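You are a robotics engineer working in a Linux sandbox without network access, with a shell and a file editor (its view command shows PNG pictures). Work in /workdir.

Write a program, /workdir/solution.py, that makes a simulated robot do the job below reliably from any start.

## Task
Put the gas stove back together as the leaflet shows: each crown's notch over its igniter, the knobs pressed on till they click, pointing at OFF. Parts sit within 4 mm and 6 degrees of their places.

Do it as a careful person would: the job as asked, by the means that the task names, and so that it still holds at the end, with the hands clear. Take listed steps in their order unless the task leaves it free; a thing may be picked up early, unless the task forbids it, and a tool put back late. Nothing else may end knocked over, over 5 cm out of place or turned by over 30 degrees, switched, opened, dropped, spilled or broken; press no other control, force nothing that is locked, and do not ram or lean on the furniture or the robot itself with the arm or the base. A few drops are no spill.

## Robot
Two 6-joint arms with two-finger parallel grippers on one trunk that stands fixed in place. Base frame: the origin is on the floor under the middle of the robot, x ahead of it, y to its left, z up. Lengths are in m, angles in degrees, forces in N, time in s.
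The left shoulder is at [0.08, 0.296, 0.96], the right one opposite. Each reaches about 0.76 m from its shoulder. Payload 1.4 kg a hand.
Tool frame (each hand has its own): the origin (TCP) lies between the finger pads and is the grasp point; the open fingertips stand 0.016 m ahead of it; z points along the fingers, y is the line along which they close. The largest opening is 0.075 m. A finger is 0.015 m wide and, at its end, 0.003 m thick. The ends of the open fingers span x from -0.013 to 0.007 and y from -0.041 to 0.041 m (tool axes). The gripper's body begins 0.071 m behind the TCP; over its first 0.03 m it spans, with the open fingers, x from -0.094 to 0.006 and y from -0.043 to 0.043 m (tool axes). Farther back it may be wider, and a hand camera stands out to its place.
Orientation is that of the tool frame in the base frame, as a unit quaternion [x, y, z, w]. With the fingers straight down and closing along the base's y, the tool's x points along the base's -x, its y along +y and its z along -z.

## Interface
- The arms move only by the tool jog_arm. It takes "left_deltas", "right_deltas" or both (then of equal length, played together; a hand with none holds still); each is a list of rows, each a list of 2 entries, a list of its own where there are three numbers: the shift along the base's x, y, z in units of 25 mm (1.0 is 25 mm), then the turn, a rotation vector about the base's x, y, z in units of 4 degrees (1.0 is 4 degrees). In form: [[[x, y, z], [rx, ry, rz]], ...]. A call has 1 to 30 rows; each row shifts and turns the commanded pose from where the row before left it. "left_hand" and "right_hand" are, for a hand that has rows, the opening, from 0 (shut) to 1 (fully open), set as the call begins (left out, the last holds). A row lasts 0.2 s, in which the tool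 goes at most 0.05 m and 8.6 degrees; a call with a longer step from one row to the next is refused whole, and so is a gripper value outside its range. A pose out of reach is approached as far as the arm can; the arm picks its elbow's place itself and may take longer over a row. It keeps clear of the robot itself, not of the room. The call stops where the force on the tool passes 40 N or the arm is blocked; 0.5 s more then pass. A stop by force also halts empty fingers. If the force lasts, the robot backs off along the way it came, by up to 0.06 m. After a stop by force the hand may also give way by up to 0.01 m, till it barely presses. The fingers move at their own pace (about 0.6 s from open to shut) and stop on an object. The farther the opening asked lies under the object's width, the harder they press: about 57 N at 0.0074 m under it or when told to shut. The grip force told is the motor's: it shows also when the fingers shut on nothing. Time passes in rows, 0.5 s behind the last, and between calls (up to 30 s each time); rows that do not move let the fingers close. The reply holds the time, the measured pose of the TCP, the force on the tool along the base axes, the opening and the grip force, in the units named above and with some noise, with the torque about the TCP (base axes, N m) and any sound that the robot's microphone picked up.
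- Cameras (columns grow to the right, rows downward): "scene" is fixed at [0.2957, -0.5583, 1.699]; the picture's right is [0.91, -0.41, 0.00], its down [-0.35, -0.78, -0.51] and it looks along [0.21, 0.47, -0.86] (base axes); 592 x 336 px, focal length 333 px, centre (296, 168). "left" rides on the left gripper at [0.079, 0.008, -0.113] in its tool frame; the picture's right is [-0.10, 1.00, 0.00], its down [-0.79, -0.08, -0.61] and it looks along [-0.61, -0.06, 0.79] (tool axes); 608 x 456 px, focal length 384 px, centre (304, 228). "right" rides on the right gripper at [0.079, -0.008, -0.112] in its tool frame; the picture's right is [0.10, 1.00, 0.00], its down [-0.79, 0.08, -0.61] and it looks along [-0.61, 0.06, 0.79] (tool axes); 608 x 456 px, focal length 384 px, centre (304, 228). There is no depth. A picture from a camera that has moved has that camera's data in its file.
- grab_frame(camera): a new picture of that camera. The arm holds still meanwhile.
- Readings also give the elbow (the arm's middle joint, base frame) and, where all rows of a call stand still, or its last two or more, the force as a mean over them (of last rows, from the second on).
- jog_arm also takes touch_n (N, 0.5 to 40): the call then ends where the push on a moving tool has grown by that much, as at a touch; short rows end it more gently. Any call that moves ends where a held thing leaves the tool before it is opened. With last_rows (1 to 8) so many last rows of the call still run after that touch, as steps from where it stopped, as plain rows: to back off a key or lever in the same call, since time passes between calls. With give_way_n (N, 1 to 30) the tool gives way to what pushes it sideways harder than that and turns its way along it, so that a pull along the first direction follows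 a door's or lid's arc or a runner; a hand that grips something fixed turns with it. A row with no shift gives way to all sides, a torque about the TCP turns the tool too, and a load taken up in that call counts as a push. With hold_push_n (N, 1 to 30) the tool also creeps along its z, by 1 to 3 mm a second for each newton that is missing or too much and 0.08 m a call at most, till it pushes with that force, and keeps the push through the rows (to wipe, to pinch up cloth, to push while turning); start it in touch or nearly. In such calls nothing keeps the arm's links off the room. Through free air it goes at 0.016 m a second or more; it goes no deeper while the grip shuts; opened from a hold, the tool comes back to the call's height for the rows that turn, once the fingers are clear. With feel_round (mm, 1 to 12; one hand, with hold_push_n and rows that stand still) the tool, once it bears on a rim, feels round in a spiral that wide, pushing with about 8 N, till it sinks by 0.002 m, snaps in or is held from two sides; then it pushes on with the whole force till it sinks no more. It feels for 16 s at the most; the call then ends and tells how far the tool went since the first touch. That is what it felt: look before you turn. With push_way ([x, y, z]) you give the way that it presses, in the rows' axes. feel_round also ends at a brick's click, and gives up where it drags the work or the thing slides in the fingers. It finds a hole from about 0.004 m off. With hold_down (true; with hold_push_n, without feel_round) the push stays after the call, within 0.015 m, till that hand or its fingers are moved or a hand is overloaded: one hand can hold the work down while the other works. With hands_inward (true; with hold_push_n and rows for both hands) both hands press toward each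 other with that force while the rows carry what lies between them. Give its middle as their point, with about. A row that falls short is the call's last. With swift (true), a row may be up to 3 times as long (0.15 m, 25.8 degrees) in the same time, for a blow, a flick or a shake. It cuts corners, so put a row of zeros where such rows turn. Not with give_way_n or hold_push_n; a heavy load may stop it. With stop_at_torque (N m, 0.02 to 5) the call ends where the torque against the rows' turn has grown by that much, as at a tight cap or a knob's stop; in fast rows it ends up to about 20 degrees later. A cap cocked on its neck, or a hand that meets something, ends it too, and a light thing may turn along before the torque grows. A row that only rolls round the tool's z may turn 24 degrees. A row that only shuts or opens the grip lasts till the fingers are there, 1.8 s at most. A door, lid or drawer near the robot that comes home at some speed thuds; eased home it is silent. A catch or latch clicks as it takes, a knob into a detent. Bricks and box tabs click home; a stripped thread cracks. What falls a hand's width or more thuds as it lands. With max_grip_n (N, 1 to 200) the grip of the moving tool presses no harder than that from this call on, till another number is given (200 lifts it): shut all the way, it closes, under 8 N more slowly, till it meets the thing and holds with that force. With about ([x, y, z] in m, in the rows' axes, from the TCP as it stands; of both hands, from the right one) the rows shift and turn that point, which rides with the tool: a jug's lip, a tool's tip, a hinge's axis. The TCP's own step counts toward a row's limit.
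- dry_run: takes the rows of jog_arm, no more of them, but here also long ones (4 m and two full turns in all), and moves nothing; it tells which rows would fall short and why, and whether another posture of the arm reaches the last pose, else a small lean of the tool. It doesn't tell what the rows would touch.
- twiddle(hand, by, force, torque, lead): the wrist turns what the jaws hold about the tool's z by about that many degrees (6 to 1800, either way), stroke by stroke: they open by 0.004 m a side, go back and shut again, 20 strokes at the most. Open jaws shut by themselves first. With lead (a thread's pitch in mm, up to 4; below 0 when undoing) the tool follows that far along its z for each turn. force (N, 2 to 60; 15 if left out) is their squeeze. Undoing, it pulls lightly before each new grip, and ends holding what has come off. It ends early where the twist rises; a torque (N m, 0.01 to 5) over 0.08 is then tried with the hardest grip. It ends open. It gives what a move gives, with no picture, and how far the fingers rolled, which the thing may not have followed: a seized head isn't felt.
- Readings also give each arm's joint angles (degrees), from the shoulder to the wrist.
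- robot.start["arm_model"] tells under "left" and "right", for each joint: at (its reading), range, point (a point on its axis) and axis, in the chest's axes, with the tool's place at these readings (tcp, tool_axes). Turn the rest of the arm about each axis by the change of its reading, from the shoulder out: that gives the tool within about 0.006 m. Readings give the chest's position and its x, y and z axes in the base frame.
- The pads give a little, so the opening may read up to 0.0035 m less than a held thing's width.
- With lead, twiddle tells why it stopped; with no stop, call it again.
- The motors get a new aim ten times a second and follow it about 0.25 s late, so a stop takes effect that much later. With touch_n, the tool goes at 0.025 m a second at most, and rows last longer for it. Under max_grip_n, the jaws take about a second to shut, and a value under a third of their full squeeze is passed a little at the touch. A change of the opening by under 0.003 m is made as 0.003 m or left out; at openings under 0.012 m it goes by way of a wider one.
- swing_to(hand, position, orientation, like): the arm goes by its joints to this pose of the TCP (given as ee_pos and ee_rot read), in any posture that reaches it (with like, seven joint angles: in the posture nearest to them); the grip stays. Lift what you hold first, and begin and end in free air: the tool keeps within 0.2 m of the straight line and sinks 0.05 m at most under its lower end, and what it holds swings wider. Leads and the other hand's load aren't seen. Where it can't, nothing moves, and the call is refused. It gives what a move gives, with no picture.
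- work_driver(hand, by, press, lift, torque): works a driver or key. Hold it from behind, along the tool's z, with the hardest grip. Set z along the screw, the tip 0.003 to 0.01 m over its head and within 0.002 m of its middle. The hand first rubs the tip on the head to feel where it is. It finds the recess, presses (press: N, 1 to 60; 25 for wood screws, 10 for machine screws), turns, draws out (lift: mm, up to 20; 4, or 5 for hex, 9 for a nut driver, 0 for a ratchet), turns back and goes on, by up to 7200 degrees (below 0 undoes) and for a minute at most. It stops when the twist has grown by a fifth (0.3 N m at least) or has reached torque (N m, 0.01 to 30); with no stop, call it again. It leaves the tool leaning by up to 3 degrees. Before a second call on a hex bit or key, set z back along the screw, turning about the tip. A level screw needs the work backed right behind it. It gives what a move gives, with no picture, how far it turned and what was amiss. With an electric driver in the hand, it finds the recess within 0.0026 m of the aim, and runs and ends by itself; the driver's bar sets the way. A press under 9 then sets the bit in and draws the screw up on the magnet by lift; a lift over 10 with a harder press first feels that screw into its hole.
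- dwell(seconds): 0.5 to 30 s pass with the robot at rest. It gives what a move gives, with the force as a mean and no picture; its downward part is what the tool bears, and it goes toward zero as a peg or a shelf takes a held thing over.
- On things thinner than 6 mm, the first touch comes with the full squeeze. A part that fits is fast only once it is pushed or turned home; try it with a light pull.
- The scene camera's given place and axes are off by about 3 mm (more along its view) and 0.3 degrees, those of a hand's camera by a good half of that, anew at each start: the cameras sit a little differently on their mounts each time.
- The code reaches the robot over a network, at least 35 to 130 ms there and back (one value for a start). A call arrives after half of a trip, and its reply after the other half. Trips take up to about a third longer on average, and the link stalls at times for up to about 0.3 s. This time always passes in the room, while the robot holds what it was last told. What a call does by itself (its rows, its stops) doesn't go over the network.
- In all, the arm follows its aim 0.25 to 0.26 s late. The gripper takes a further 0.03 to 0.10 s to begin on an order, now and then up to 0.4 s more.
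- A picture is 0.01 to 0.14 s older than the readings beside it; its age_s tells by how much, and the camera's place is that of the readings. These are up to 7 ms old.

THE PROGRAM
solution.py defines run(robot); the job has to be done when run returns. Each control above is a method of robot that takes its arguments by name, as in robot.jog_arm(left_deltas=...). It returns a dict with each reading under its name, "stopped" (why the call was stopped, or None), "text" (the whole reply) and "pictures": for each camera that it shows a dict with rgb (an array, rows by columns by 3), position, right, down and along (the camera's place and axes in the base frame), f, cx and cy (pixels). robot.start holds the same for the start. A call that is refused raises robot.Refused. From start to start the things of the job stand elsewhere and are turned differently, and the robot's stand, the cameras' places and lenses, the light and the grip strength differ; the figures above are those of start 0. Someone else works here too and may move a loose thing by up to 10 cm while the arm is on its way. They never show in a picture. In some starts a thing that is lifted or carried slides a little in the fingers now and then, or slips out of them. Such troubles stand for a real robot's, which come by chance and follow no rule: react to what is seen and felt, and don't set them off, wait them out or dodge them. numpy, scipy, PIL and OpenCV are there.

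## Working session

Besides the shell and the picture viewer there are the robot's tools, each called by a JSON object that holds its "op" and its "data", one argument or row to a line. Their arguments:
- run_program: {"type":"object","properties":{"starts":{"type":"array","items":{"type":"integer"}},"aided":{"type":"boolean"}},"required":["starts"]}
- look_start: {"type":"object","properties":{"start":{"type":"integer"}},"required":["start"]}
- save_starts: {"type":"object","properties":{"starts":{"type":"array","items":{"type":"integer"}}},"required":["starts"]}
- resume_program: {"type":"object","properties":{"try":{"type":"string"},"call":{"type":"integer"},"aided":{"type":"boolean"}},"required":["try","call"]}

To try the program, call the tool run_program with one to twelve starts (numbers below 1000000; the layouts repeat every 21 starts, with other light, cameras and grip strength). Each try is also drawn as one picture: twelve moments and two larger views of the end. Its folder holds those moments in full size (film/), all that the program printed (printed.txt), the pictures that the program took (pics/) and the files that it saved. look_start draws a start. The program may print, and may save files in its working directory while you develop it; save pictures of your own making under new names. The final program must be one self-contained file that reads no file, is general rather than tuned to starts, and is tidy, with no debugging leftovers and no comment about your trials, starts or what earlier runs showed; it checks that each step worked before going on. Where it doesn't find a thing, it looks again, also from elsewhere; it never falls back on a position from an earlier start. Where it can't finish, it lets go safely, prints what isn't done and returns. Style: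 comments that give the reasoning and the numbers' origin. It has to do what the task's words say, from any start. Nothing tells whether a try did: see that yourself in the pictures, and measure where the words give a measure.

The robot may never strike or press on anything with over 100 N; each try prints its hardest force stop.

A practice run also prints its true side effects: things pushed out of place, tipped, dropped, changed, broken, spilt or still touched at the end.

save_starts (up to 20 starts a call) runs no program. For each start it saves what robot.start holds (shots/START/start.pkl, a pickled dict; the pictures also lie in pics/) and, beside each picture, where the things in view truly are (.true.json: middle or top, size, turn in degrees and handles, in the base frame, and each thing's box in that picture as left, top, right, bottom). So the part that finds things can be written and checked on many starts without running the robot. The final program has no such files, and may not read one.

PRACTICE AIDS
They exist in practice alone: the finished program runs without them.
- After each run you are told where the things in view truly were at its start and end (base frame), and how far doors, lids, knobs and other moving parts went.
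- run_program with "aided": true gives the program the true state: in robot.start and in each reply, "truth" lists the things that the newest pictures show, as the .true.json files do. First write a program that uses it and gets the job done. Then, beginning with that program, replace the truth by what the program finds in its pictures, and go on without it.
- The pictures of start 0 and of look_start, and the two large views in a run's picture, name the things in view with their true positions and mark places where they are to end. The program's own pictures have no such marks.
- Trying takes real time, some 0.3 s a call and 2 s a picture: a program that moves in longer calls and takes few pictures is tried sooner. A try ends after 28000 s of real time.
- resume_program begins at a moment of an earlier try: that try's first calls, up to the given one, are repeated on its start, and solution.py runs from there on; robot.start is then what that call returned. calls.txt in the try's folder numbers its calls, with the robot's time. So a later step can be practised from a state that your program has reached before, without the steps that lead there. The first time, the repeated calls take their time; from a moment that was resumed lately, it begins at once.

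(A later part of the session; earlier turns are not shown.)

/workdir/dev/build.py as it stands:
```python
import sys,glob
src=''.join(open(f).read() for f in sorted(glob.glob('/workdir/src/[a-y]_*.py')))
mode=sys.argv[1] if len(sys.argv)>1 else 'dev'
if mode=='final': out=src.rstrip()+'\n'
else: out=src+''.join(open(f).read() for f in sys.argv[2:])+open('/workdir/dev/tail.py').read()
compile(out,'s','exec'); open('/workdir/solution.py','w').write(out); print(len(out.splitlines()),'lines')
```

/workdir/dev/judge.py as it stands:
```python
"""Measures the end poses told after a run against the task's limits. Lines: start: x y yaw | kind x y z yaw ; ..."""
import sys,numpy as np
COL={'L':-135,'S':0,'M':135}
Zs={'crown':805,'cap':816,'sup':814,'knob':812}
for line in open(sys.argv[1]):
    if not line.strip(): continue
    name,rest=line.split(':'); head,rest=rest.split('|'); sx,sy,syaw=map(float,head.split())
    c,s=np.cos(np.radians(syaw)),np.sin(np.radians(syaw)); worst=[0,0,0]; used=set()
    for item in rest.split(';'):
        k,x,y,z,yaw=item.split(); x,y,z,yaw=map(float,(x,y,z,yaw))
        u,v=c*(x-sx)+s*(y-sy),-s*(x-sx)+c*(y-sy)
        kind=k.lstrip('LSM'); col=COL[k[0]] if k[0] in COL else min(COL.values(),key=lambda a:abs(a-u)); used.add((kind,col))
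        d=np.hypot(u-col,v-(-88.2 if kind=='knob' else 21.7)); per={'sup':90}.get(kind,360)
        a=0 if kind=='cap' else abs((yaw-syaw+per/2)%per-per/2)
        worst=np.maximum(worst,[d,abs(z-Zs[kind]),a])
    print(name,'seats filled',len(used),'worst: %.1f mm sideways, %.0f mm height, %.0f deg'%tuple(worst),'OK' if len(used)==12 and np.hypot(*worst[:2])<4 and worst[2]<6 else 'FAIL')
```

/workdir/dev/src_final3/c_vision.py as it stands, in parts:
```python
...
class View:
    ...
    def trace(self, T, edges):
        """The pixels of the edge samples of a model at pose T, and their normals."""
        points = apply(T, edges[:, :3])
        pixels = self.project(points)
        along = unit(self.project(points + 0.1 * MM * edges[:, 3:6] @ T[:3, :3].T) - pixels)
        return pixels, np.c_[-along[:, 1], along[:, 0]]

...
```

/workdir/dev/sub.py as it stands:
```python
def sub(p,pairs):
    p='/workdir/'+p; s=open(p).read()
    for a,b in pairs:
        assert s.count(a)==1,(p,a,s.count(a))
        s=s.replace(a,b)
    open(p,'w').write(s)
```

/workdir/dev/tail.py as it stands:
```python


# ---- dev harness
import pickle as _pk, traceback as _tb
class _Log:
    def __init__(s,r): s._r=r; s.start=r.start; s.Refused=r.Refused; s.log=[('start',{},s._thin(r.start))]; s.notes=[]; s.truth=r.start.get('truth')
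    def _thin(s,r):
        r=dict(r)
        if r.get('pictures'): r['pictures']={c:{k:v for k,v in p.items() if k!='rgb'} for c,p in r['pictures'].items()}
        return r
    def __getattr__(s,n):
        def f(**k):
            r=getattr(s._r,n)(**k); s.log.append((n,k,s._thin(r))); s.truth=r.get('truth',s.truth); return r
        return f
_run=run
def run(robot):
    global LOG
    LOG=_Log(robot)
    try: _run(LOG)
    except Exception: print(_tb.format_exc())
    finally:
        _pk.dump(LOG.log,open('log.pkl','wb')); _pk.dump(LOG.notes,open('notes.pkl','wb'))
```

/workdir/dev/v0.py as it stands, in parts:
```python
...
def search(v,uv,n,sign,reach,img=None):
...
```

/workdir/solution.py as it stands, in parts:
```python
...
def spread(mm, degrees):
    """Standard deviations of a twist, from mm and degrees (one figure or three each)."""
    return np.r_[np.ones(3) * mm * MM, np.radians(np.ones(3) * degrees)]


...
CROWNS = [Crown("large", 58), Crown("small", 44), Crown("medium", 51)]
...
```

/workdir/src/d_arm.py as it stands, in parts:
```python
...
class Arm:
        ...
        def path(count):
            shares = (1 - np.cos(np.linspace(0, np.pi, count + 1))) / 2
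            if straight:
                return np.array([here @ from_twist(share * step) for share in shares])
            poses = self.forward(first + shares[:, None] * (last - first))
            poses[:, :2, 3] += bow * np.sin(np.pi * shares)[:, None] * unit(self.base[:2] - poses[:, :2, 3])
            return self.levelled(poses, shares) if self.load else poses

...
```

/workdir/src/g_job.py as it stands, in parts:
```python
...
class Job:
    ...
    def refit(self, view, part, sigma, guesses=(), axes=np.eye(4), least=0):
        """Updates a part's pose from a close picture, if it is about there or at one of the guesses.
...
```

{"op": "resume_program", "data": {
  "try": "029_start39",
  "call": 58
}}

```text
start 39: the program crashed; ended at 135 s after 0 calls; force stops 0; side effects: none; picture: runs/033_start39/film.png
truly, at the start (base frame, m): gas stove middle [0.57, -0.047, 0.776], turned -92.0 degrees; large burner crown middle [0.358, 0.022, 0.751], turned -54.0 degrees; large burner cap middle [0.342, -0.079, 0.746], turned -113.0 degrees; square pan support middle [0.634, 0.363, 0.762], turned -18.0 degrees; small burner crown middle [0.424, -0.378, 0.751], turned 0.0 degrees; small burner cap middle [0.477, -0.316, 0.746], turned -96.0 degrees; square pan support middle [0.463, 0.307, 0.762], turned 131.0 degrees; medium burner crown middle [0.326, -0.274, 0.751], turned 6.0 degrees; medium burner cap middle [0.391, -0.176, 0.746], turned -110.0 degrees; square pan support middle [0.641, -0.383, 0.762], turned -152.0 degrees; control knob middle [0.339, 0.102, 0.751], turned -2.0 degrees; control knob middle [0.274, -0.159, 0.751], turned 138.0 degrees; control knob middle [0.316, 0.195, 0.751], turned 149.0 degrees
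truly, at the end (base frame, m): gas stove middle [0.57, -0.047, 0.776], turned -92.0 degrees; large burner crown middle [0.308, 0.039, 0.751], turned -53.0 degrees; large burner cap middle [0.342, -0.079, 0.746], turned -113.0 degrees; square pan support middle [0.634, 0.363, 0.762], turned -18.0 degrees; small burner crown middle [0.424, -0.378, 0.751], turned 0.0 degrees; small burner cap middle [0.477, -0.316, 0.746], turned -96.0 degrees; square pan support middle [0.463, 0.307, 0.762], turned 131.0 degrees; medium burner crown middle [0.326, -0.274, 0.751], turned 6.0 degrees; medium burner cap middle [0.391, -0.176, 0.746], turned -110.0 degrees; square pan support middle [0.641, -0.383, 0.762], turned -152.0 degrees; control knob middle [0.339, 0.102, 0.751], turned -2.0 degrees; control knob middle [0.274, -0.159, 0.751], turned 138.0 degrees; control knob middle [0.316, 0.195, 0.751], turned 149.0 degrees
Traceback (most recent call last):
  File "solution.py", line 1807, in run
    job = Job(robot)
  File "solution.py", line 1332, in __init__
    self.arms = [Arm(robot, "right"), Arm(robot, "left")]
                 ~~~^^^^^^^^^^^^^^^^
  File "solution.py", line 862, in __init__
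    self.given_mount = self.mount = inv(self.reading) @ camera_pose(start["pictures"][name])
                                                                    ~~~~~~~~~~~~~~~~~^^^^^^
KeyError: 'right'
```

```bash
cd /workdir; cat > dev/resumed.py <<'EOF'

_run9=run
def run(robot):
    robot.start['pictures']={c:robot.grab_frame(camera=c)['pictures'][c] for c in ('left','right')}
    _run9(robot)
EOF
python3 dev/build.py dev dev/trace.py dev/resumed.py
```

```text
1912 lines
```

{"op": "resume_program", "data": {
  "try": "029_start39",
  "call": 58
}}

```text
start 39: the program ran to its end; ended at 1559 s after 829 calls; force stops 0; side effects: none; picture: runs/034_start39/film.png
truly, at the start (base frame, m): gas stove middle [0.57, -0.047, 0.776], turned -92.0 degrees; large burner crown middle [0.358, 0.022, 0.751], turned -54.0 degrees; large burner cap middle [0.342, -0.079, 0.746], turned -113.0 degrees; square pan support middle [0.634, 0.363, 0.762], turned -18.0 degrees; small burner crown middle [0.424, -0.378, 0.751], turned 0.0 degrees; small burner cap middle [0.477, -0.316, 0.746], turned -96.0 degrees; square pan support middle [0.463, 0.307, 0.762], turned 131.0 degrees; medium burner crown middle [0.326, -0.274, 0.751], turned 6.0 degrees; medium burner cap middle [0.391, -0.176, 0.746], turned -110.0 degrees; square pan support middle [0.641, -0.383, 0.762], turned -152.0 degrees; control knob middle [0.339, 0.102, 0.751], turned -2.0 degrees; control knob middle [0.274, -0.159, 0.751], turned 138.0 degrees; control knob middle [0.316, 0.195, 0.751], turned 149.0 degrees
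truly, at the end (base frame, m): gas stove middle [0.57, -0.047, 0.776], turned -92.0 degrees; large burner crown middle [0.597, 0.086, 0.805], turned -92.0 degrees; large burner cap middle [0.598, 0.086, 0.816], turned -27.0 degrees; square pan support middle [0.591, -0.047, 0.814], turned -2.0 degrees; small burner crown middle [0.591, -0.048, 0.805], turned -92.0 degrees; small burner cap middle [0.591, -0.048, 0.816], turned -79.0 degrees; square pan support middle [0.596, 0.086, 0.814], turned 87.0 degrees; medium burner crown middle [0.586, -0.183, 0.805], turned -92.0 degrees; medium burner cap middle [0.586, -0.184, 0.816], turned -123.0 degrees; square pan support middle [0.586, -0.183, 0.814], turned 178.0 degrees; control knob middle [0.476, -0.178, 0.812], turned -92.0 degrees; control knob middle [0.482, -0.043, 0.812], turned -93.0 degrees; control knob middle [0.487, 0.092, 0.812], turned -92.0 degrees
The small crown does not sit right.
The medium crown has left its place.
The stove is put together.
```

```bash
cd /workdir; python3 dev/build.py final; d=$(ls -d runs/03*_start39 | tail -1); grep -n "mount\|pick \|!!\|set down\|check" $d/trace.txt | cut -c1-190 | head -60
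```

```text
1824 lines
2:[48] == mount large crown 0
3:[50] pick right lean 50 (314.8 32.6 744.4 | 0.0 0.0 -54.4) clarity 1.08 cost 10 askew 0 q [ 48.  31. 138. -38. -13. -11.]
26:[93] check large crown True (1.1 0.2 -0.4 | 0.1 -0.1 0.1) aimed (0.6 -0.4 4.3 | 0.1 -0.3 0.1)
27:[93] == mount medium crown 2
28:[95] pick right lean 30 (327.7 -278.7 744.4 | 0.0 0.0 16.3) clarity 0.66 cost 7 askew -0 q [ -5.  18. 139.  18. -30. -80.]
51:[138] check medium crown True (-0.8 1.9 1.7 | -0.1 0.3 -1.4) aimed (0.5 -1.2 6.9 | -0.1 0.4 0.2)
52:[138] == mount small crown 1
53:[140] pick right lean 50 (423.7 -384.0 744.4 | 0.0 0.0 14.2) clarity 0.64 cost 14 askew -0 q [ -29.   46.   98.   51.  -48. -110.]
91:[215] check small crown False (0.5 2.2 4.8 | -2.1 -0.4 -1.8) aimed (0.3 -1.7 7.0 | -0.8 -0.0 -0.4)
102:[229] check small crown False (0.5 -0.7 3.1 | -12.7 -2.7 -23.2) aimed (-0.1 -1.1 3.7 | -12.6 -2.4 -23.0)
103:[229] pick right lean 45 (598.1 -57.6 801.3 | -12.7 8.7 -116.1) clarity 0.58 cost 7 askew 0 q [24. 59. 55. 33.  3. 11.]
126:[276] check small crown True (0.5 -0.5 -0.2 | 0.1 -0.1 0.3) aimed (0.5 -0.3 0.1 | -0.3 -0.0 -0.1)
130:[278] check large crown True (0.7 0.5 -0.5 | 0.2 -0.1 -0.1) aimed (1.1 0.2 -0.4 | 0.1 -0.1 0.1)
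138:[284] check medium crown False (-1.6 2.3 3.1 | -4.5 2.4 -0.1) aimed (-0.8 1.9 1.7 | -0.1 0.3 -1.4)
139:[284] == mount medium crown 2
143:[296] pick right lean 35 (590.4 -189.9 800.7 | -9.6 8.6 -104.7) clarity 1.13 cost 6 askew 0 q [11. 55. 59. 41.  1.  7.]
166:[343] check medium crown True (0.1 -1.1 0.1 | -0.0 -0.2 -0.0) aimed (0.4 -1.8 0.3 | -0.2 -0.1 0.2)
167:[343] == mount large cap 0
168:[345] pick left lean 50 (346.8 -83.9 744.4 | 0.0 0.0 0.0) clarity 0.00 cost 8 askew -0 q [-41.  46.  99.  11.  46.  59.]
202:[413] check large cap True (-0.0 -0.2 -0.1 | -0.0 -0.8 179.9) aimed (-0.5 -1.4 1.0 | -0.0 -2.2 179.9)
203:[413] == mount medium cap 2
204:[416] pick right lean 25 (393.9 -181.3 744.4 | 0.0 0.0 -1.0) clarity 0.00 cost 5 askew -0 q [ 20.  25. 129.   1.   0.   1.]
227:[456] check medium cap True (1.4 -0.7 0.3 | 0.2 -0.5 79.9) aimed (0.2 -0.8 1.6 | 1.2 -1.2 79.9)
228:[456] == mount small cap 1
229:[458] pick right lean 35 (477.5 -323.6 744.4 | 0.0 0.0 0.3) clarity 0.00 cost 6 askew -0 q [ -6.  31. 123.  -9.  -9. -13.]
252:[495] check small cap True (-0.5 -0.8 0.1 | 0.7 -0.1 109.9) aimed (0.2 -0.8 0.3 | 0.9 0.1 109.9)
256:[497] check large cap True (0.0 -0.3 -0.6 | -0.1 0.5 179.9) aimed (-0.0 -0.2 -0.1 | -0.0 -0.8 179.9)
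260:[499] check medium cap True (1.3 -0.5 0.2 | 0.1 -0.5 79.9) aimed (1.4 -0.7 0.3 | 0.2 -0.5 79.9)
261:[499] == mount pan support 0
262:[502] pick left lean 30 (473.8 299.3 744.4 | 0.0 0.0 39.3) clarity 0.00 cost 6 askew 0 q [ -8.  27. 118.  14. -22. -43.]
285:[548] check pan support True (1.4 0.0 -1.2 | 0.1 -0.3 89.6) aimed (-1.0 -0.1 -0.0 | -0.3 0.4 89.8)
286:[548] == mount pan support 2
287:[551] pick right lean 35 (643.1 -389.6 744.4 | 0.0 0.0 27.4) clarity 0.00 cost 6 askew 0 q [-15.  58.  64.  31. -23. -37.]
310:[599] check pan support True (0.3 -0.5 -0.7 | 0.4 0.1 90.1) aimed (0.3 -1.1 0.7 | -0.2 0.1 89.9)
311:[599] == mount pan support 1
312:[602] pick left lean 50 (647.3 351.9 744.4 | 0.0 0.0 70.5) clarity 0.00 cost 8 askew -0 q [12. 48. 93. -6. 24. 21.]
335:[651] check pan support True (-0.3 -0.5 -0.7 | -0.3 -0.4 179.5) aimed (0.1 -0.4 0.3 | 0.2 -0.3 180.0)
339:[653] check pan support True (1.4 0.2 -1.2 | 0.0 -0.4 89.5) aimed (1.4 0.0 -1.2 | 0.1 -0.3 89.6)
343:[656] check pan support True (0.1 -0.4 -0.7 | 0.5 -0.1 90.1) aimed (0.3 -0.5 -0.7 | 0.4 0.1 90.1)
344:[656] == mount knob 0
345:[659] pick left lean 10 (324.7 190.5 744.4 | 0.0 0.0 147.0) clarity 2.85 cost 7 askew 0 q [-25.  22. 130.  29.  10.  98.]
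372:[712] check knob True (-0.3 -0.3 -0.9 | -0.5 -0.1 0.6) aimed (-1.2 -4.5 -0.1 | -0.5 0.3 -0.2)
373:[712] == mount knob 2
374:[714] pick right lean 20 (346.5 95.4 744.4 | 0.0 0.0 -3.4) clarity 2.48 cost 8 askew 0 q [ 53.  52.  78.  33. -11. -32.]
403:[768] check knob True (-0.1 -0.3 -0.9 | -0.0 0.3 0.5) aimed (-1.1 0.0 -1.0 | 0.4 0.1 0.2)
404:[768] == mount knob 1
405:[770] pick left lean 35 (277.6 -162.4 744.4 | 0.0 0.0 137.1) clarity 3.07 cost 12 askew 0 q [-58.  58.  68.  44.  34.  72.]
433:[827] check knob True (-0.5 0.2 -0.5 | 0.6 0.3 -0.4) aimed (0.3 1.5 -1.6 | 0.8 0.0 -0.1)
```

```bash
cd /workdir; python3 dev/build.py final; cp solution.py dev/final_4.py; awk -F'[][]' '$2>=93 && $2<=296' runs/034_start39/trace.txt | cut -c1-170
```

```text
1824 lines
[93]   stove 0.83 129 (1.8 0.7 3.1 | -0.0 0.5 -0.3)
[93]   refit True 0.87 (0.4 0.6 -4.7 | -0.0 0.2 -0.0)
[93] check large crown True (1.1 0.2 -0.4 | 0.1 -0.1 0.1) aimed (0.6 -0.4 4.3 | 0.1 -0.3 0.1)
[93] == mount medium crown 2
[95] pick right lean 30 (327.7 -278.7 744.4 | 0.0 0.0 16.3) clarity 0.66 cost 7 askew -0 q [ -5.  18. 139.  18. -30. -80.]
[97]   refit True 0.79 (0.4 1.0 -2.6 | 0.0 0.1 -0.3)
[103]   lower 0.4 calls 6 (0.1 -0.1 0.4 | 0.1 -0.1 -0.0) F [-0.5  0.8  0.5]
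[104]   refit True 0.79 (0.1 0.4 -0.1 | -0.1 0.0 -0.1)
[107]   lower 0.1 calls 3 (0.4 0.0 0.1 | -0.2 -0.3 -0.3) F [ 0.4 -0.8  0.5]
[110]   rise (-1.0 0.6 27.2 | 0.1 0.2 -0.1)
[111]   refit True 0.76 (0.2 0.5 0.6 | -0.4 -0.1 -0.1)
[111] picked (0.2 0.4 0.5 | -0.1 0.1 0.2) gap 0.05
[111] insert q [15. 55. 61. 43. 22. 45.]
[114]   refit True 0.72 (0.1 0.7 0.8 | 0.1 0.2 0.0)
[114]   stove 0.71 110 (-1.4 0.1 0.9 | 0.3 -0.3 -0.0)
[114]   aim: part off (1.1 -1.1 29.3 | -1.1 0.9 0.8)
[119]   lower -1.2 calls 5 (-0.3 -0.2 -1.2 | -0.0 -0.0 -0.1) F [ 1.3 -0.3 -1.6]
[120]   refit True 0.70 (0.5 -0.0 -0.3 | 0.1 -0.2 0.1)
[120]   stove 0.72 102 (-1.3 -0.0 1.1 | 0.3 -0.2 0.1)
[120]   aim: part off (-0.7 -1.4 19.3 | -0.2 -0.3 -0.0)
[125]   lower 0.4 calls 5 (0.4 0.0 0.4 | 0.1 0.0 0.0) F [-0.1  0.2 -1.6]
[132]   lower 12.0 calls 7 (-0.3 -0.1 12.0 | -0.0 -0.3 -0.1) F [ 1.1 -0.4  0.8]
[133]   refit True 0.75 (0.0 0.1 -0.2 | -0.4 0.4 0.2)
[133]   aim: part off (-0.8 -1.0 6.9 | 0.3 0.3 0.2)
[136]   rise (-2.4 0.7 31.5 | -0.1 1.0 0.2)
[138]   stove 0.84 178 (0.2 0.3 0.3 | 0.1 0.1 0.1)
[138]   refit True 0.43 (-1.3 3.0 -5.2 | 0.0 -0.1 -1.5)
[138] check medium crown True (-0.8 1.9 1.7 | -0.1 0.3 -1.4) aimed (0.5 -1.2 6.9 | -0.1 0.4 0.2)
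[138] == mount small crown 1
[140] pick right lean 50 (423.7 -384.0 744.4 | 0.0 0.0 14.2) clarity 0.64 cost 14 askew -0 q [ -29.   46.   98.   51.  -48. -110.]
[143]   refit True 0.75 (0.4 2.2 -1.0 | 0.0 0.2 1.8)
[150]   lower -0.5 calls 7 (0.5 -0.3 -0.5 | 0.2 0.3 0.1) F [-0.8  1.1  0.2]
[151]   refit True 0.70 (-0.3 -0.1 0.0 | 0.1 0.2 1.0)
[153]   lower -0.5 calls 2 (0.6 0.2 -0.5 | 0.1 -0.2 -0.3) F [-0.6  0.6  0.7]
[156]   rise (-2.2 0.1 25.9 | 0.2 0.6 -0.1)
[157]   refit True 0.76 (0.1 0.1 -0.1 | -0.0 -0.0 0.2)
[157] picked (-0.1 -0.3 0.4 | -0.1 0.2 0.5) gap 0.0432
[157] insert q [34. 67. 45. 44. 45. 57.]
[161]   refit True 0.67 (-0.9 -1.5 -1.5 | -4.0 2.2 -0.4)
[161]   stove 0.75 179 (0.8 0.0 2.5 | 0.3 0.1 -0.2)
[161]   aim: part off (-1.0 -0.1 30.5 | -1.3 5.2 -0.2)
[165]   lower -1.3 calls 4 (0.1 0.5 -1.3 | -0.2 0.1 -0.1) F [ 2.7  1.4 -1.3]
[166]   refit True 0.69 (-0.2 0.3 2.6 | 0.9 -0.4 -0.3)
[166]   stove 0.73 187 (-0.1 -0.3 2.8 | 0.4 0.2 -0.2)
[166]   aim: part off (0.0 -1.0 22.0 | -0.3 -1.0 -0.4)
[175]   lower -2.2 calls 9 (-0.2 -0.2 -2.2 | 0.1 0.0 -0.1) F [ 1.9  1.6 -1. ]
[181]   lower 13.9 calls 6 (-0.2 -1.4 13.9 | -0.6 -0.5 -0.2) F [-1.6 -1.5 -1.9]
[182]   refit True 0.62 (0.5 -0.1 -0.2 | 0.0 0.3 -1.4)
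[182]   aim: part off (0.4 -2.9 8.8 | 0.1 -0.6 -1.5)
[184]   refit True 0.71 (-0.2 0.3 -0.2 | -0.0 -0.1 -0.0)
[184]   stove 0.65 177 (2.2 0.7 2.2 | 0.3 0.2 -0.4)
[184]   aim: part off (-2.0 3.2 29.6 | -0.4 0.7 0.6)
[189]   lower -1.9 calls 5 (0.3 -1.8 -1.9 | -0.2 0.2 -0.1) F [ 2.4  1.8 -2.8]
[190]   refit True 0.67 (0.2 -0.1 0.4 | -0.0 -0.1 -0.3)
[190]   stove 0.70 178 (2.2 1.1 3.0 | 0.4 0.2 -0.4)
[190]   aim: part off (0.2 -2.8 18.7 | -0.4 0.1 -0.3)
[198]   lower 2.5 calls 8 (0.1 0.1 2.5 | 0.0 0.2 -0.2) F [-1.4 -1.1 -1.4]
[205]   lower 14.4 calls 7 (-0.5 0.3 14.4 | -0.6 -0.1 -0.0) F [-0.7 -0.7 -0.9]
[206]   refit True 0.62 (-0.1 -0.3 -2.4 | -1.0 0.6 -0.4)
[206]   aim: part off (-1.4 -1.2 7.0 | -0.4 0.7 -0.4)
[209]   rise (0.4 -1.9 31.3 | -0.1 0.5 -0.3)
[211]   stove 0.86 133 (0.4 0.2 1.3 | 0.1 0.3 -0.1)
[211]   refit False 0.28 (-0.0 0.0 0.0 | 0.0 -0.0 -0.0)
[213]   stove 0.74 178 (-0.4 -0.3 0.8 | 0.0 0.3 0.1)
[213]   refit False 0.39 (0.0 0.0 0.0 | 0.0 0.0 -0.0)
[215]   stove 0.76 154 (-0.1 0.1 1.2 | 0.3 0.1 -0.0)
[215]   refit True 0.52 (0.1 3.9 -2.2 | -1.3 -0.4 -1.4)
[215] check small crown False (0.5 2.2 4.8 | -2.1 -0.4 -1.8) aimed (0.3 -1.7 7.0 | -0.8 -0.0 -0.4)
[219]   fallen fit 0.54 1.00 clar 1.10  (601.5 -56.9 802.4 | -5.4 7.2 -121.8)
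[221]   fallen fit 0.85 1.00 clar 0.58  (597.8 -57.1 801.9 | -12.4 9.0 -116.0)
[223]   fallen fit 0.74 1.00 clar 0.68  (598.8 -57.6 802.8 | -12.1 8.5 -116.0)
[223] fallen small crown (601.0 -57.9 803.0 | -2.0 1.4 -95.1) -> (597.8 -57.1 801.9 | -12.4 9.0 -116.0)
[225]   stove 0.82 152 (0.7 0.4 1.1 | 0.1 0.3 -0.2)
[225]   refit True 0.75 (-0.1 0.7 -0.7 | -0.1 -0.2 0.1)
[227]   stove 0.79 197 (-0.1 -0.2 0.7 | -0.1 0.4 0.1)
[227]   refit True 0.87 (-0.1 -0.3 0.0 | 0.3 -0.0 -0.4)
[229]   stove 0.77 165 (0.2 0.2 1.0 | 0.3 0.2 -0.1)
[229]   refit True 0.82 (0.4 0.2 0.2 | -0.2 -0.1 0.1)
[229] check small crown False (0.5 -0.7 3.1 | -12.7 -2.7 -23.2) aimed (-0.1 -1.1 3.7 | -12.6 -2.4 -23.0)
[229] pick right lean 45 (598.1 -57.6 801.3 | -12.7 8.7 -116.1) clarity 0.58 cost 7 askew 0 q [24. 59. 55. 33.  3. 11.]
[231]   refit True 0.80 (0.5 0.6 1.4 | 0.1 0.3 -0.2)
[238]   lower -2.3 calls 7 (-0.3 -0.3 -2.3 | 0.0 0.2 -0.1) F [-1.4  0.3 -0.2]
[239]   refit True 0.78 (-0.5 -0.2 0.0 | -0.0 0.1 0.2)
[240]   lower 0.3 calls 1 (0.6 -0.3 0.3 | -0.2 -0.1 -0.3) F [ 0.1 -0.3 -0.3]
[243]   rise (0.3 -0.6 24.2 | -0.3 0.4 -0.0)
[244]   refit True 0.86 (-0.1 -0.2 -1.2 | -0.2 0.3 -0.1)
[244] picked (0.2 -0.6 -1.6 | -0.3 0.4 0.2) gap 0.0428
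[244] insert q [ 22.  49.  79.   7. -10. -10.]
[246]   refit True 0.86 (0.0 -0.2 -0.5 | 0.0 0.0 -0.3)
[246]   stove 0.84 166 (0.8 0.1 1.8 | 0.1 0.4 -0.0)
[246]   aim: part off (-0.3 1.2 36.0 | 0.3 0.2 -0.6)
[253]   lower -1.9 calls 7 (-0.6 -0.0 -1.9 | 0.1 0.1 -0.1) F [-2.2 -1.5 -0.8]
[254]   refit True 0.75 (0.5 0.4 0.5 | 0.1 0.0 0.1)
[254]   stove 0.78 159 (-0.4 -0.3 1.5 | 0.2 0.3 -0.0)
[254]   aim: part off (-2.1 -1.1 19.8 | 0.2 -0.1 -0.0)
[259]   lower -2.0 calls 5 (-0.4 -0.3 -2.0 | -0.1 0.0 0.1) F [ 1.7 -0.1 -0.8]
[270]   lower 5.0 calls 11 (0.9 0.2 5.0 | 0.2 0.2 0.1) F [ 1.3  1.  -1.3]
[271]   refit True 0.83 (0.3 -0.0 0.0 | -0.1 -0.2 -0.2)
[271]   aim: part off (-0.5 -0.2 0.1 | 0.2 0.2 -0.1)
[274]   rise (-2.8 -0.6 29.8 | -0.2 0.6 -0.0)
[276]   stove 0.87 134 (-1.3 -0.7 1.4 | 0.2 0.2 0.1)
[276]   refit True 0.92 (0.0 -0.3 -0.3 | 0.4 -0.0 0.5)
[276] check small crown True (0.5 -0.5 -0.2 | 0.1 -0.1 0.3) aimed (0.5 -0.3 0.1 | -0.3 -0.0 -0.1)
[276] == secure large crown 0
[278]   stove 0.76 123 (-0.2 -0.4 2.9 | 0.1 0.5 -0.2)
[278]   refit True 0.85 (-0.3 0.3 -0.2 | 0.1 -0.0 -0.2)
[278] check large crown True (0.7 0.5 -0.5 | 0.2 -0.1 -0.1) aimed (1.1 0.2 -0.4 | 0.1 -0.1 0.1)
[278] == secure medium crown 2
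[280]   stove 0.65 182 (-0.3 0.4 -1.1 | -0.1 0.2 -0.2)
[280]   refit True 0.50 (-0.7 1.2 4.0 | -0.7 2.7 0.2)
[282]   stove 0.91 207 (-0.4 0.1 0.3 | -0.1 0.1 0.2)
[282]   refit True 0.47 (-0.2 -0.5 -0.8 | -1.4 1.4 0.4)
[284]   stove 0.73 132 (-0.9 0.1 0.1 | 0.2 -0.1 0.2)
[284]   refit True 0.49 (0.3 -0.2 -1.9 | -2.4 -2.1 0.5)
[284] check medium crown False (-1.6 2.3 3.1 | -4.5 2.4 -0.1) aimed (-0.8 1.9 1.7 | -0.1 0.3 -1.4)
[284] == mount medium crown 2
[294]   fallen fit 0.90 1.00 clar 0.88  (590.7 -191.3 801.1 | -9.8 8.3 -104.8)
[296]   fallen fit 0.95 1.00 clar 1.13  (590.4 -189.9 800.7 | -9.6 8.6 -104.7)
[296] fallen medium crown (593.3 -190.6 801.3 | -1.5 5.5 -93.4) -> (590.4 -189.9 800.7 | -9.6 8.6 -104.7)
[296] pick right lean 35 (590.4 -189.9 800.7 | -9.6 8.6 -104.7) clarity 1.13 cost 6 askew 0 q [11. 55. 59. 41.  1.  7.]
```

```bash
cd /workdir; python3 - <<'EOF'
import glob,re,os,time
v=[]
for f in sorted(glob.glob('runs/0[23]*/trace.txt')):
    L=open(f).read().splitlines()
    for a,b in zip(L,L[1:]):
        m=re.search(r'refit True ([\d.]+)',a)
        if m and re.search(r'check \w+ crown True',b): v.append((float(m.group(1)),f[5:16]))
v.sort(); print(len(v),v[:10])
for d in sorted(glob.glob('runs/02[2689]_*')+glob.glob('runs/01[89]_*')+glob.glob('runs/03[04]_*')):
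    t=[os.path.getmtime(p) for p in glob.glob(d+'/pics/*')+glob.glob(d+'/*')]
    print(d,time.strftime('%H:%M',time.gmtime(min(t))),time.strftime('%H:%M',time.gmtime(max(t))))
EOF
```

```text
88 [(0.43, '034_start39'), (0.7, '024_start10'), (0.71, '025_start5/'), (0.72, '024_start3/'), (0.76, '024_start9/'), (0.79, '024_start10'), (0.79, '024_start7/'), (0.79, '024_start9/'), (0.8, '025_start9/'), (0.8, '028_start10')]
runs/018_start13 00:00 06:49
runs/018_start15 00:00 06:44
runs/018_start16 00:00 06:52
runs/018_start19 00:00 06:52
runs/018_start20 00:00 06:56
runs/019_start15 00:00 07:36
runs/019_start22 00:00 07:35
runs/019_start23 00:00 07:34
runs/019_start25 00:00 07:35
runs/019_start26 00:00 07:38
runs/019_start29 00:00 07:51
runs/022_start21 00:00 14:27
runs/022_start24 00:00 14:11
runs/022_start27 00:00 14:22
runs/022_start28 00:00 14:23
runs/022_start30 00:00 14:22
runs/026_start31 00:00 17:46
runs/026_start32 00:00 17:44
runs/026_start33 00:00 17:44
runs/026_start34 00:00 17:45
runs/026_start35 00:00 17:42
runs/028_start10 00:00 20:15
runs/028_start12 00:00 20:12
runs/028_start4 00:00 20:09
runs/029_start36 00:00 20:49
runs/029_start37 00:00 20:45
runs/029_start38 00:00 20:45
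runs/029_start39 00:00 20:24
runs/029_start40 00:00 20:46
runs/030_start39 00:00 21:16
runs/034_start39 00:00 22:48
```

```bash
cd /workdir; grep -n "def refit" -A32 src/*.py | head -70; grep -n "def check" -A45 src/g_job.py
```

```text
src/g_job.py:262:    def refit(self, view, part, sigma, guesses=(), axes=np.eye(4), least=0):
src/g_job.py-263-        """Updates a part's pose from a close picture, if it is about there or at one of the guesses.
src/g_job.py-264-
src/g_job.py-265-        Returns the fit's share, or 0 if it does not show so.
src/g_job.py-266-        """
src/g_job.py-267-        kind, slider, fits = part.kind, Slider(view, 30), []
src/g_job.py-268-        for k, T in enumerate(inv(view.camera) @ T for T in (part.T, *guesses)):
src/g_job.py-269-            # Its shadow below and the glare on its top run alongside its outline, so try other heights too.
src/g_job.py-270-            starts = [slider.best(kind, T)[1], *T @ shift(z=sigma[Z] * (np.zeros(1) if k else np.arange(-2, 3)))]
src/g_job.py-271-            fits += [Fit(view, kind, T, sigma, (6, 4, 2.5, 2), start, axes) for start in starts]
src/g_job.py-272-        fit = max(fits, key=lambda fit: fit.share)
src/g_job.py-273-        # Against the light, glare and shadow can swallow over half of a cap's outline.
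src/g_job.py-274-        if fit.share <= max(least, 0.36 if proper(kind) in CAPS else 0.42):
src/g_job.py-275-            return 0
src/g_job.py-276-        # Seen from under 25 degrees, a gleam on a knob's ridge looks like its pointer.
src/g_job.py-277-        if kind in CROWNS or kind is KNOB and unit(inv(fit.T)[:3, 3])[Z] > 0.42:
src/g_job.py-278-            degrees, clarity = find_mark(view, kind, fit.T)
src/g_job.py-279-            if clarity > 0.3 and abs(wrap(degrees)) > 20:
src/g_job.py-280-                return 0
src/g_job.py-281-        part.T = view.camera @ fit.T
src/g_job.py-282-        return fit.share
src/g_job.py-283-
src/g_job.py-284-    def check(self, part, column):
src/g_job.py-285-        """Looks at a part that was let go on the stove; if it sits right, counts it as seated and returns True."""
src/g_job.py-286-        kind, seat, misses = part.kind, self.seat(part.kind, column), []
src/g_job.py-287-        for aside in (0, 35, -35):
src/g_job.py-288-            view = self.look_at(seat[:3, 3], max(0.17, 0.13 + 1.5 * kind.radius), aside)
src/g_job.py-289-            if view is None:
src/g_job.py-290-                continue
src/g_job.py-291-            fix = self.correction(view, part)
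src/g_job.py-292-            if kind is SUPPORT:
src/g_job.py-293-                stove = inv(view.camera) @ fix @ self.stove
src/g_job.py-294-                view.cover_parts(self.seated.values(), 3)
284:    def check(self, part, column):
285-        """Looks at a part that was let go on the stove; if it sits right, counts it as seated and returns True."""
286-        kind, seat, misses = part.kind, self.seat(part.kind, column), []
287-        for aside in (0, 35, -35):
288-            view = self.look_at(seat[:3, 3], max(0.17, 0.13 + 1.5 * kind.radius), aside)
289-            if view is None:
290-                continue
291-            fix = self.correction(view, part)
292-            if kind is SUPPORT:
293-                stove = inv(view.camera) @ fix @ self.stove
294-                view.cover_parts(self.seated.values(), 3)
295-                view.cover_solids(STOVE.brims(column, inv(stove)[:3, 3]), stove, 3)
296-            seen = Part(kind, fix @ part.T)
297-            lowered = fix @ level(*part.T[:2, 3], seat[Z, 3], yaw_of(part.T))
298-            if not self.refit(view, seen, spread(2, (2, 2, 4)), [lowered]):
299-                continue
300-            part.T = inv(fix) @ seen.T
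301-            off = inv(seat) @ part.T
302-            # One camera tells distance worst, so a miss along its line of sight counts less.
303-            sight = unit((inv(seat) @ view.camera)[:3, 3])
304-            turned = 0 if kind in CAPS else wrap(yaw_of(off), kind.period)
305-            misses.append(np.r_[off[:3, 3] - 0.4 * (off[:3, 3] @ sight) * sight, np.degrees(off[:2, Z]), turned])
306-            miss = np.mean(misses, 0)
307-            # The task allows 4 mm and 6 degrees; the rest is kept for the error of this measure, and
308-            # for what a cap may turn its crown. A support with one side on the well's brim is tilted
309-            # by 2.5 degrees. For a knob, the click has told that it is home; only its turn is in question.
310-            mm, tilt, degrees = {SUPPORT: (3, 1.8, 4), KNOB: (7, 6, 4)}.get(kind, (3, 3.5, 3))
311-            if norm(miss[:3]) < mm * MM and norm(miss[3:5]) < tilt and abs(miss[5]) < degrees:
312-                self.loose = [other for other in self.loose if other is not part]
313-                self.seated[kind, column] = part
314-                return True
315-        return False
316-
317-    # ------------------------------------------------------------ handling
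318-
319-    def pick(self, part, move):
320-        """Grips a part and lifts it clear; returns a picture of it in the hand."""
321-        arm, kind = move.arm, part.kind
322-        self.hover(arm, shift(z=HOVER) @ part.T @ move.approach, move.opening)
323-        # If it was missed here before and then found here again, it is only hard to see from this side.
324-        if not (self.refit(arm.look(), part, spread((3.5, 3.5, 3), (0.5, 0.5, 3)))
325-                or any(part.apart(missed) < 8 * MM for missed in self.missed)):
326-            self.missed.append(Part(kind, part.T))
327-            raise Upset("is not where it was")
328-        arm.lower(shift(z=2 * MM) @ part.T @ move.approach)
329-        self.refit(arm.look(), part, spread(1, (0.5, 0.5, 1.5)))
```

```bash
cd /workdir; python3 - <<'E'
exec(open('/workdir/dev/sub.py').read())
sub('src/g_job.py',[("""            if not self.refit(view, seen, spread(2, (2, 2, 4)), [lowered]):
""","""            # A seated crown shows nearly all its outline; one that rides on its igniter matches about half.
            if not self.refit(view, seen, spread(2, (2, 2, 4)), [lowered], least=0.55 if kind in CROWNS else 0):
""")])
E
python3 dev/build.py final; cp solution.py dev/final_5.py; diff dev/final_4.py solution.py; awk 'length>120' solution.py | wc -l; python3 -c "import ast;ast.parse(open('solution.py').read())"; wc -l solution.py
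```

```text
1825 lines
1614c1614,1615
<             if not self.refit(view, seen, spread(2, (2, 2, 4)), [lowered]):
---
>             # A seated crown shows nearly all its outline; one that rides on its igniter matches about half.
>             if not self.refit(view, seen, spread(2, (2, 2, 4)), [lowered], least=0.55 if kind in CROWNS else 0):
0
1825 solution.py
```

{"op": "run_program", "data": {
  "starts": [41,42,43,44,45],
  "aided": false
}}

```text
start 41: the program ran to its end; ended at 1315 s after 735 calls; force stops 0; side effects: none; picture: runs/035_start41/film.png
truly, at the start (base frame, m): gas stove middle [0.581, -0.124, 0.776], turned -90.0 degrees; large burner crown middle [0.392, 0.023, 0.751], turned 161.0 degrees; large burner cap middle [0.382, -0.195, 0.746], turned 0.0 degrees; square pan support middle [0.667, 0.187, 0.762], turned 89.0 degrees; small burner crown middle [0.488, -0.513, 0.751], turned 178.0 degrees; small burner cap middle [0.39, -0.495, 0.746], turned 138.0 degrees; square pan support middle [0.531, 0.183, 0.762], turned -83.0 degrees; medium burner crown middle [0.498, -0.423, 0.751], turned 47.0 degrees; medium burner cap middle [0.376, -0.41, 0.746], turned -115.0 degrees; square pan support middle [0.657, -0.497, 0.762], turned 148.0 degrees; control knob middle [0.41, 0.149, 0.751], turned 127.0 degrees; control knob middle [0.403, -0.285, 0.751], turned -87.0 degrees; control knob middle [0.488, 0.36, 0.751], turned -108.0 degrees
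truly, at the end (base frame, m): gas stove middle [0.581, -0.124, 0.776], turned -90.0 degrees; large burner crown middle [0.602, 0.011, 0.805], turned -90.0 degrees; large burner cap middle [0.601, 0.011, 0.816], turned -29.0 degrees; square pan support middle [0.602, -0.125, 0.814], turned -90.0 degrees; small burner crown middle [0.602, -0.124, 0.805], turned -90.0 degrees; small burner cap middle [0.602, -0.123, 0.816], turned -162.0 degrees; square pan support middle [0.602, 0.012, 0.814], turned -90.0 degrees; medium burner crown middle [0.602, -0.258, 0.805], turned -91.0 degrees; medium burner cap middle [0.601, -0.258, 0.816], turned -74.0 degrees; square pan support middle [0.602, -0.26, 0.814], turned 180.0 degrees; control knob middle [0.493, -0.124, 0.812], turned -90.0 degrees; control knob middle [0.492, -0.259, 0.812], turned -90.0 degrees; control knob middle [0.493, 0.011, 0.812], turned -90.0 degrees
The stove is put together.

start 42: the program ran to its end; ended at 1738 s after 919 calls; force stops 0; side effects: none; picture: runs/035_start42/film.png
truly, at the start (base frame, m): gas stove middle [0.606, -0.025, 0.776], turned -89.0 degrees; large burner crown middle [0.409, -0.073, 0.751], turned 120.0 degrees; large burner cap middle [0.351, -0.289, 0.746], turned -155.0 degrees; square pan support middle [0.567, 0.274, 0.762], turned -107.0 degrees; small burner crown middle [0.497, -0.438, 0.751], turned -48.0 degrees; small burner cap middle [0.558, -0.338, 0.746], turned -106.0 degrees; square pan support middle [0.399, 0.328, 0.762], turned 168.0 degrees; medium burner crown middle [0.443, -0.288, 0.751], turned 15.0 degrees; medium burner cap middle [0.612, -0.417, 0.746], turned 108.0 degrees; square pan support middle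 [0.776, -0.377, 0.762], turned 156.0 degrees; control knob middle [0.388, 0.04, 0.751], turned -122.0 degrees; control knob middle [0.366, -0.175, 0.751], turned 142.0 degrees; control knob middle [0.526, 0.456, 0.751], turned -103.0 degrees
truly, at the end (base frame, m): gas stove middle [0.607, -0.025, 0.776], turned -89.0 degrees; large burner crown middle [0.627, 0.112, 0.805], turned -89.0 degrees; large burner cap middle [0.627, 0.113, 0.816], turned -94.0 degrees; square pan support middle [0.626, 0.112, 0.814], turned -89.0 degrees; small burner crown middle [0.629, -0.024, 0.805], turned -89.0 degrees; small burner cap middle [0.628, -0.023, 0.816], turned -80.0 degrees; square pan support middle [0.63, -0.161, 0.814], turned 91.0 degrees; medium burner crown middle [0.629, -0.159, 0.805], turned -89.0 degrees; medium burner cap middle [0.629, -0.159, 0.816], turned 126.0 degrees; square pan support middle [0.628, -0.026, 0.814], turned -179.0 degrees; control knob middle [0.516, 0.109, 0.812], turned -89.0 degrees; control knob middle [0.52, -0.161, 0.812], turned -89.0 degrees; control knob middle [0.518, -0.026, 0.812], turned -89.0 degrees
The large cap slipped out.
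The large cap slipped out.
The medium cap slipped out.
The pan support slipped out.
The knob is not where it was.
The stove is put together.

start 43: the program ran to its end; ended at 1231 s after 696 calls; force stops 0; side effects: none; picture: runs/035_start43/film.png
truly, at the start (base frame, m): gas stove middle [0.595, -0.074, 0.776], turned -98.0 degrees; large burner crown middle [0.374, 0.008, 0.751], turned 139.0 degrees; large burner cap middle [0.392, -0.161, 0.746], turned -66.0 degrees; square pan support middle [0.614, 0.256, 0.762], turned 9.0 degrees; small burner crown middle [0.474, -0.513, 0.751], turned 88.0 degrees; small burner cap middle [0.493, -0.585, 0.746], turned -156.0 degrees; square pan support middle [0.458, 0.272, 0.762], turned -15.0 degrees; medium burner crown middle [0.501, -0.365, 0.751], turned -7.0 degrees; medium burner cap middle [0.374, -0.375, 0.746], turned 63.0 degrees; square pan support middle [0.721, -0.502, 0.762], turned -5.0 degrees; control knob middle [0.376, 0.107, 0.751], turned 69.0 degrees; control knob middle [0.389, -0.299, 0.751], turned -24.0 degrees; control knob middle [0.462, 0.421, 0.751], turned -111.0 degrees
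truly, at the end (base frame, m): gas stove middle [0.595, -0.074, 0.776], turned -98.0 degrees; large burner crown middle [0.634, 0.058, 0.805], turned -98.0 degrees; large burner cap middle [0.636, 0.058, 0.816], turned -11.0 degrees; square pan support middle [0.634, 0.057, 0.814], turned -8.0 degrees; small burner crown middle [0.617, -0.078, 0.805], turned -97.0 degrees; small burner cap middle [0.616, -0.077, 0.816], turned -96.0 degrees; square pan support middle [0.616, -0.076, 0.814], turned -8.0 degrees; medium burner crown middle [0.599, -0.211, 0.805], turned -98.0 degrees; medium burner cap middle [0.598, -0.211, 0.816], turned 109.0 degrees; square pan support middle [0.6, -0.211, 0.814], turned -8.0 degrees; control knob middle [0.508, -0.062, 0.812], turned -96.0 degrees; control knob middle [0.49, -0.196, 0.812], turned -97.0 degrees; control knob middle [0.525, 0.071, 0.812], turned -97.0 degrees
The stove is put together.

start 44: the program ran to its end; ended at 1418 s after 815 calls; force stops 0; side effects: none; picture: runs/035_start44/film.png
truly, at the start (base frame, m): gas stove middle [0.596, -0.022, 0.776], turned -89.0 degrees; large burner crown middle [0.394, 0.072, 0.751], turned 72.0 degrees; large burner cap middle [0.401, -0.026, 0.746], turned -59.0 degrees; square pan support middle [0.63, 0.325, 0.762], turned -161.0 degrees; small burner crown middle [0.479, -0.345, 0.751], turned 75.0 degrees; small burner cap middle [0.499, -0.444, 0.746], turned -16.0 degrees; square pan support middle [0.466, 0.286, 0.762], turned -82.0 degrees; medium burner crown middle [0.566, -0.304, 0.751], turned -17.0 degrees; medium burner cap middle [0.404, -0.111, 0.746], turned -83.0 degrees; square pan support middle [0.647, -0.421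, 0.762], turned 4.0 degrees; control knob middle [0.373, 0.148, 0.751], turned 1.0 degrees; control knob middle [0.343, -0.25, 0.751], turned -37.0 degrees; control knob middle [0.371, 0.4, 0.751], turned 177.0 degrees
truly, at the end (base frame, m): gas stove middle [0.596, -0.022, 0.776], turned -89.0 degrees; large burner crown middle [0.616, 0.115, 0.805], turned -89.0 degrees; large burner cap middle [0.617, 0.115, 0.816], turned -16.0 degrees; square pan support middle [0.617, -0.02, 0.814], turned -179.0 degrees; small burner crown middle [0.618, -0.021, 0.805], turned -89.0 degrees; small burner cap middle [0.617, -0.022, 0.816], turned 18.0 degrees; square pan support middle [0.615, 0.114, 0.814], turned -89.0 degrees; medium burner crown middle [0.62, -0.157, 0.805], turned -89.0 degrees; medium burner cap middle [0.62, -0.158, 0.816], turned -100.0 degrees; square pan support middle [0.62, -0.157, 0.814], turned 1.0 degrees; control knob middle [0.508, -0.023, 0.812], turned -89.0 degrees; control knob middle [0.51, -0.158, 0.812], turned -89.0 degrees; control knob middle [0.506, 0.112, 0.812], turned -89.0 degrees
The medium crown slipped out.
The stove is put together.

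start 45: the program ran to its end; ended at 1389 s after 774 calls; force stops 0; side effects: none; picture: runs/035_start45/film.png
truly, at the start (base frame, m): gas stove middle [0.601, -0.025, 0.776], turned -82.0 degrees; large burner crown middle [0.377, 0.067, 0.751], turned 117.0 degrees; large burner cap middle [0.412, -0.299, 0.746], turned -86.0 degrees; square pan support middle [0.617, 0.403, 0.762], turned -67.0 degrees; small burner crown middle [0.55, -0.386, 0.751], turned -104.0 degrees; small burner cap middle [0.41, -0.479, 0.746], turned -121.0 degrees; square pan support middle [0.449, 0.368, 0.762], turned 120.0 degrees; medium burner crown middle [0.539, -0.296, 0.751], turned 103.0 degrees; medium burner cap middle [0.382, -0.101, 0.746], turned 126.0 degrees; square pan support middle [0.685, -0.39, 0.762], turned 134.0 degrees; control knob middle [0.519, 0.248, 0.751], turned 106.0 degrees; control knob middle [0.395, -0.183, 0.751], turned -129.0 degrees; control knob middle [0.506, 0.481, 0.751], turned -94.0 degrees
truly, at the end (base frame, m): gas stove middle [0.601, -0.025, 0.776], turned -82.0 degrees; large burner crown middle [0.603, 0.113, 0.805], turned -82.0 degrees; large burner cap middle [0.603, 0.113, 0.816], turned -5.0 degrees; square pan support middle [0.603, 0.113, 0.814], turned -82.0 degrees; small burner crown middle [0.623, -0.02, 0.805], turned -82.0 degrees; small burner cap middle [0.622, -0.021, 0.816], turned -50.0 degrees; square pan support middle [0.622, -0.021, 0.814], turned 98.0 degrees; medium burner crown middle [0.64, -0.155, 0.805], turned -82.0 degrees; medium burner cap middle [0.64, -0.156, 0.816], turned 112.0 degrees; square pan support middle [0.64, -0.156, 0.814], turned -172.0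 degrees; control knob middle [0.513, -0.037, 0.812], turned -81.0 degrees; control knob middle [0.532, -0.171, 0.812], turned -82.0 degrees; control knob middle [0.495, 0.097, 0.812], turned -83.0 degrees
The stove is put together.
```

```bash
cd /workdir; cmp solution.py dev/final_5.py && echo same
cat > /tmp/r35.txt <<'E'
41: 581 -124 -90 | Lcrown 602 11 805 -90; Lcap 601 11 816 -29; sup 602 -125 814 -90; Scrown 602 -124 805 -90; Scap 602 -123 816 -162; sup 602 12 814 -90; Mcrown 602 -258 805 -91; Mcap 601 -258 816 -74; sup 602 -260 814 180; knob 493 -124 812 -90; knob 492 -259 812 -90; knob 493 11 812 -90
42: 607 -25 -89 | Lcrown 627 112 805 -89; Lcap 627 113 816 -94; sup 626 112 814 -89; Scrown 629 -24 805 -89; Scap 628 -23 816 -80; sup 630 -161 814 91; Mcrown 629 -159 805 -89; Mcap 629 -159 816 126; sup 628 -26 814 -179; knob 516 109 812 -89; knob 520 -161 812 -89; knob 518 -26 812 -89
43: 595 -74 -98 | Lcrown 634 58 805 -98; Lcap 636 58 816 -11; sup 634 57 814 -8; Scrown 617 -78 805 -97; Scap 616 -77 816 -96; sup 616 -76 814 -8; Mcrown 599 -211 805 -98; Mcap 598 -211 816 109; sup 600 -211 814 -8; knob 508 -62 812 -96; knob 490 -196 812 -97; knob 525 71 812 -97
44: 596 -22 -89 | Lcrown 616 115 805 -89; Lcap 617 115 816 -16; sup 617 -20 814 -179; Scrown 618 -21 805 -89; Scap 617 -22 816 18; sup 615 114 814 -89; Mcrown 620 -157 805 -89; Mcap 620 -158 816 -100; sup 620 -157 814 1; knob 508 -23 812 -89; knob 510 -158 812 -89; knob 506 112 812 -89
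45: 601 -25 -82 | Lcrown 603 113 805 -82; Lcap 603 113 816 -5; sup 603 113 814 -82; Scrown 623 -20 805 -82; Scap 622 -21 816 -50; sup 622 -21 814 98; Mcrown 640 -155 805 -82; Mcap 640 -156 816 112; sup 640 -156 814 -172; knob 513 -37 812 -81; knob 532 -171 812 -82; knob 495 97 812 -83
E
python3 dev/judge.py /tmp/r35.txt
```

```text
same
41 seats filled 12 worst: 2.0 mm sideways, 0 mm height, 1 deg OK
42 seats filled 12 worst: 2.7 mm sideways, 0 mm height, 0 deg OK
43 seats filled 12 worst: 2.3 mm sideways, 0 mm height, 2 deg OK
44 seats filled 12 worst: 2.3 mm sideways, 0 mm height, 0 deg OK
45 seats filled 12 worst: 2.0 mm sideways, 0 mm height, 1 deg OK
```

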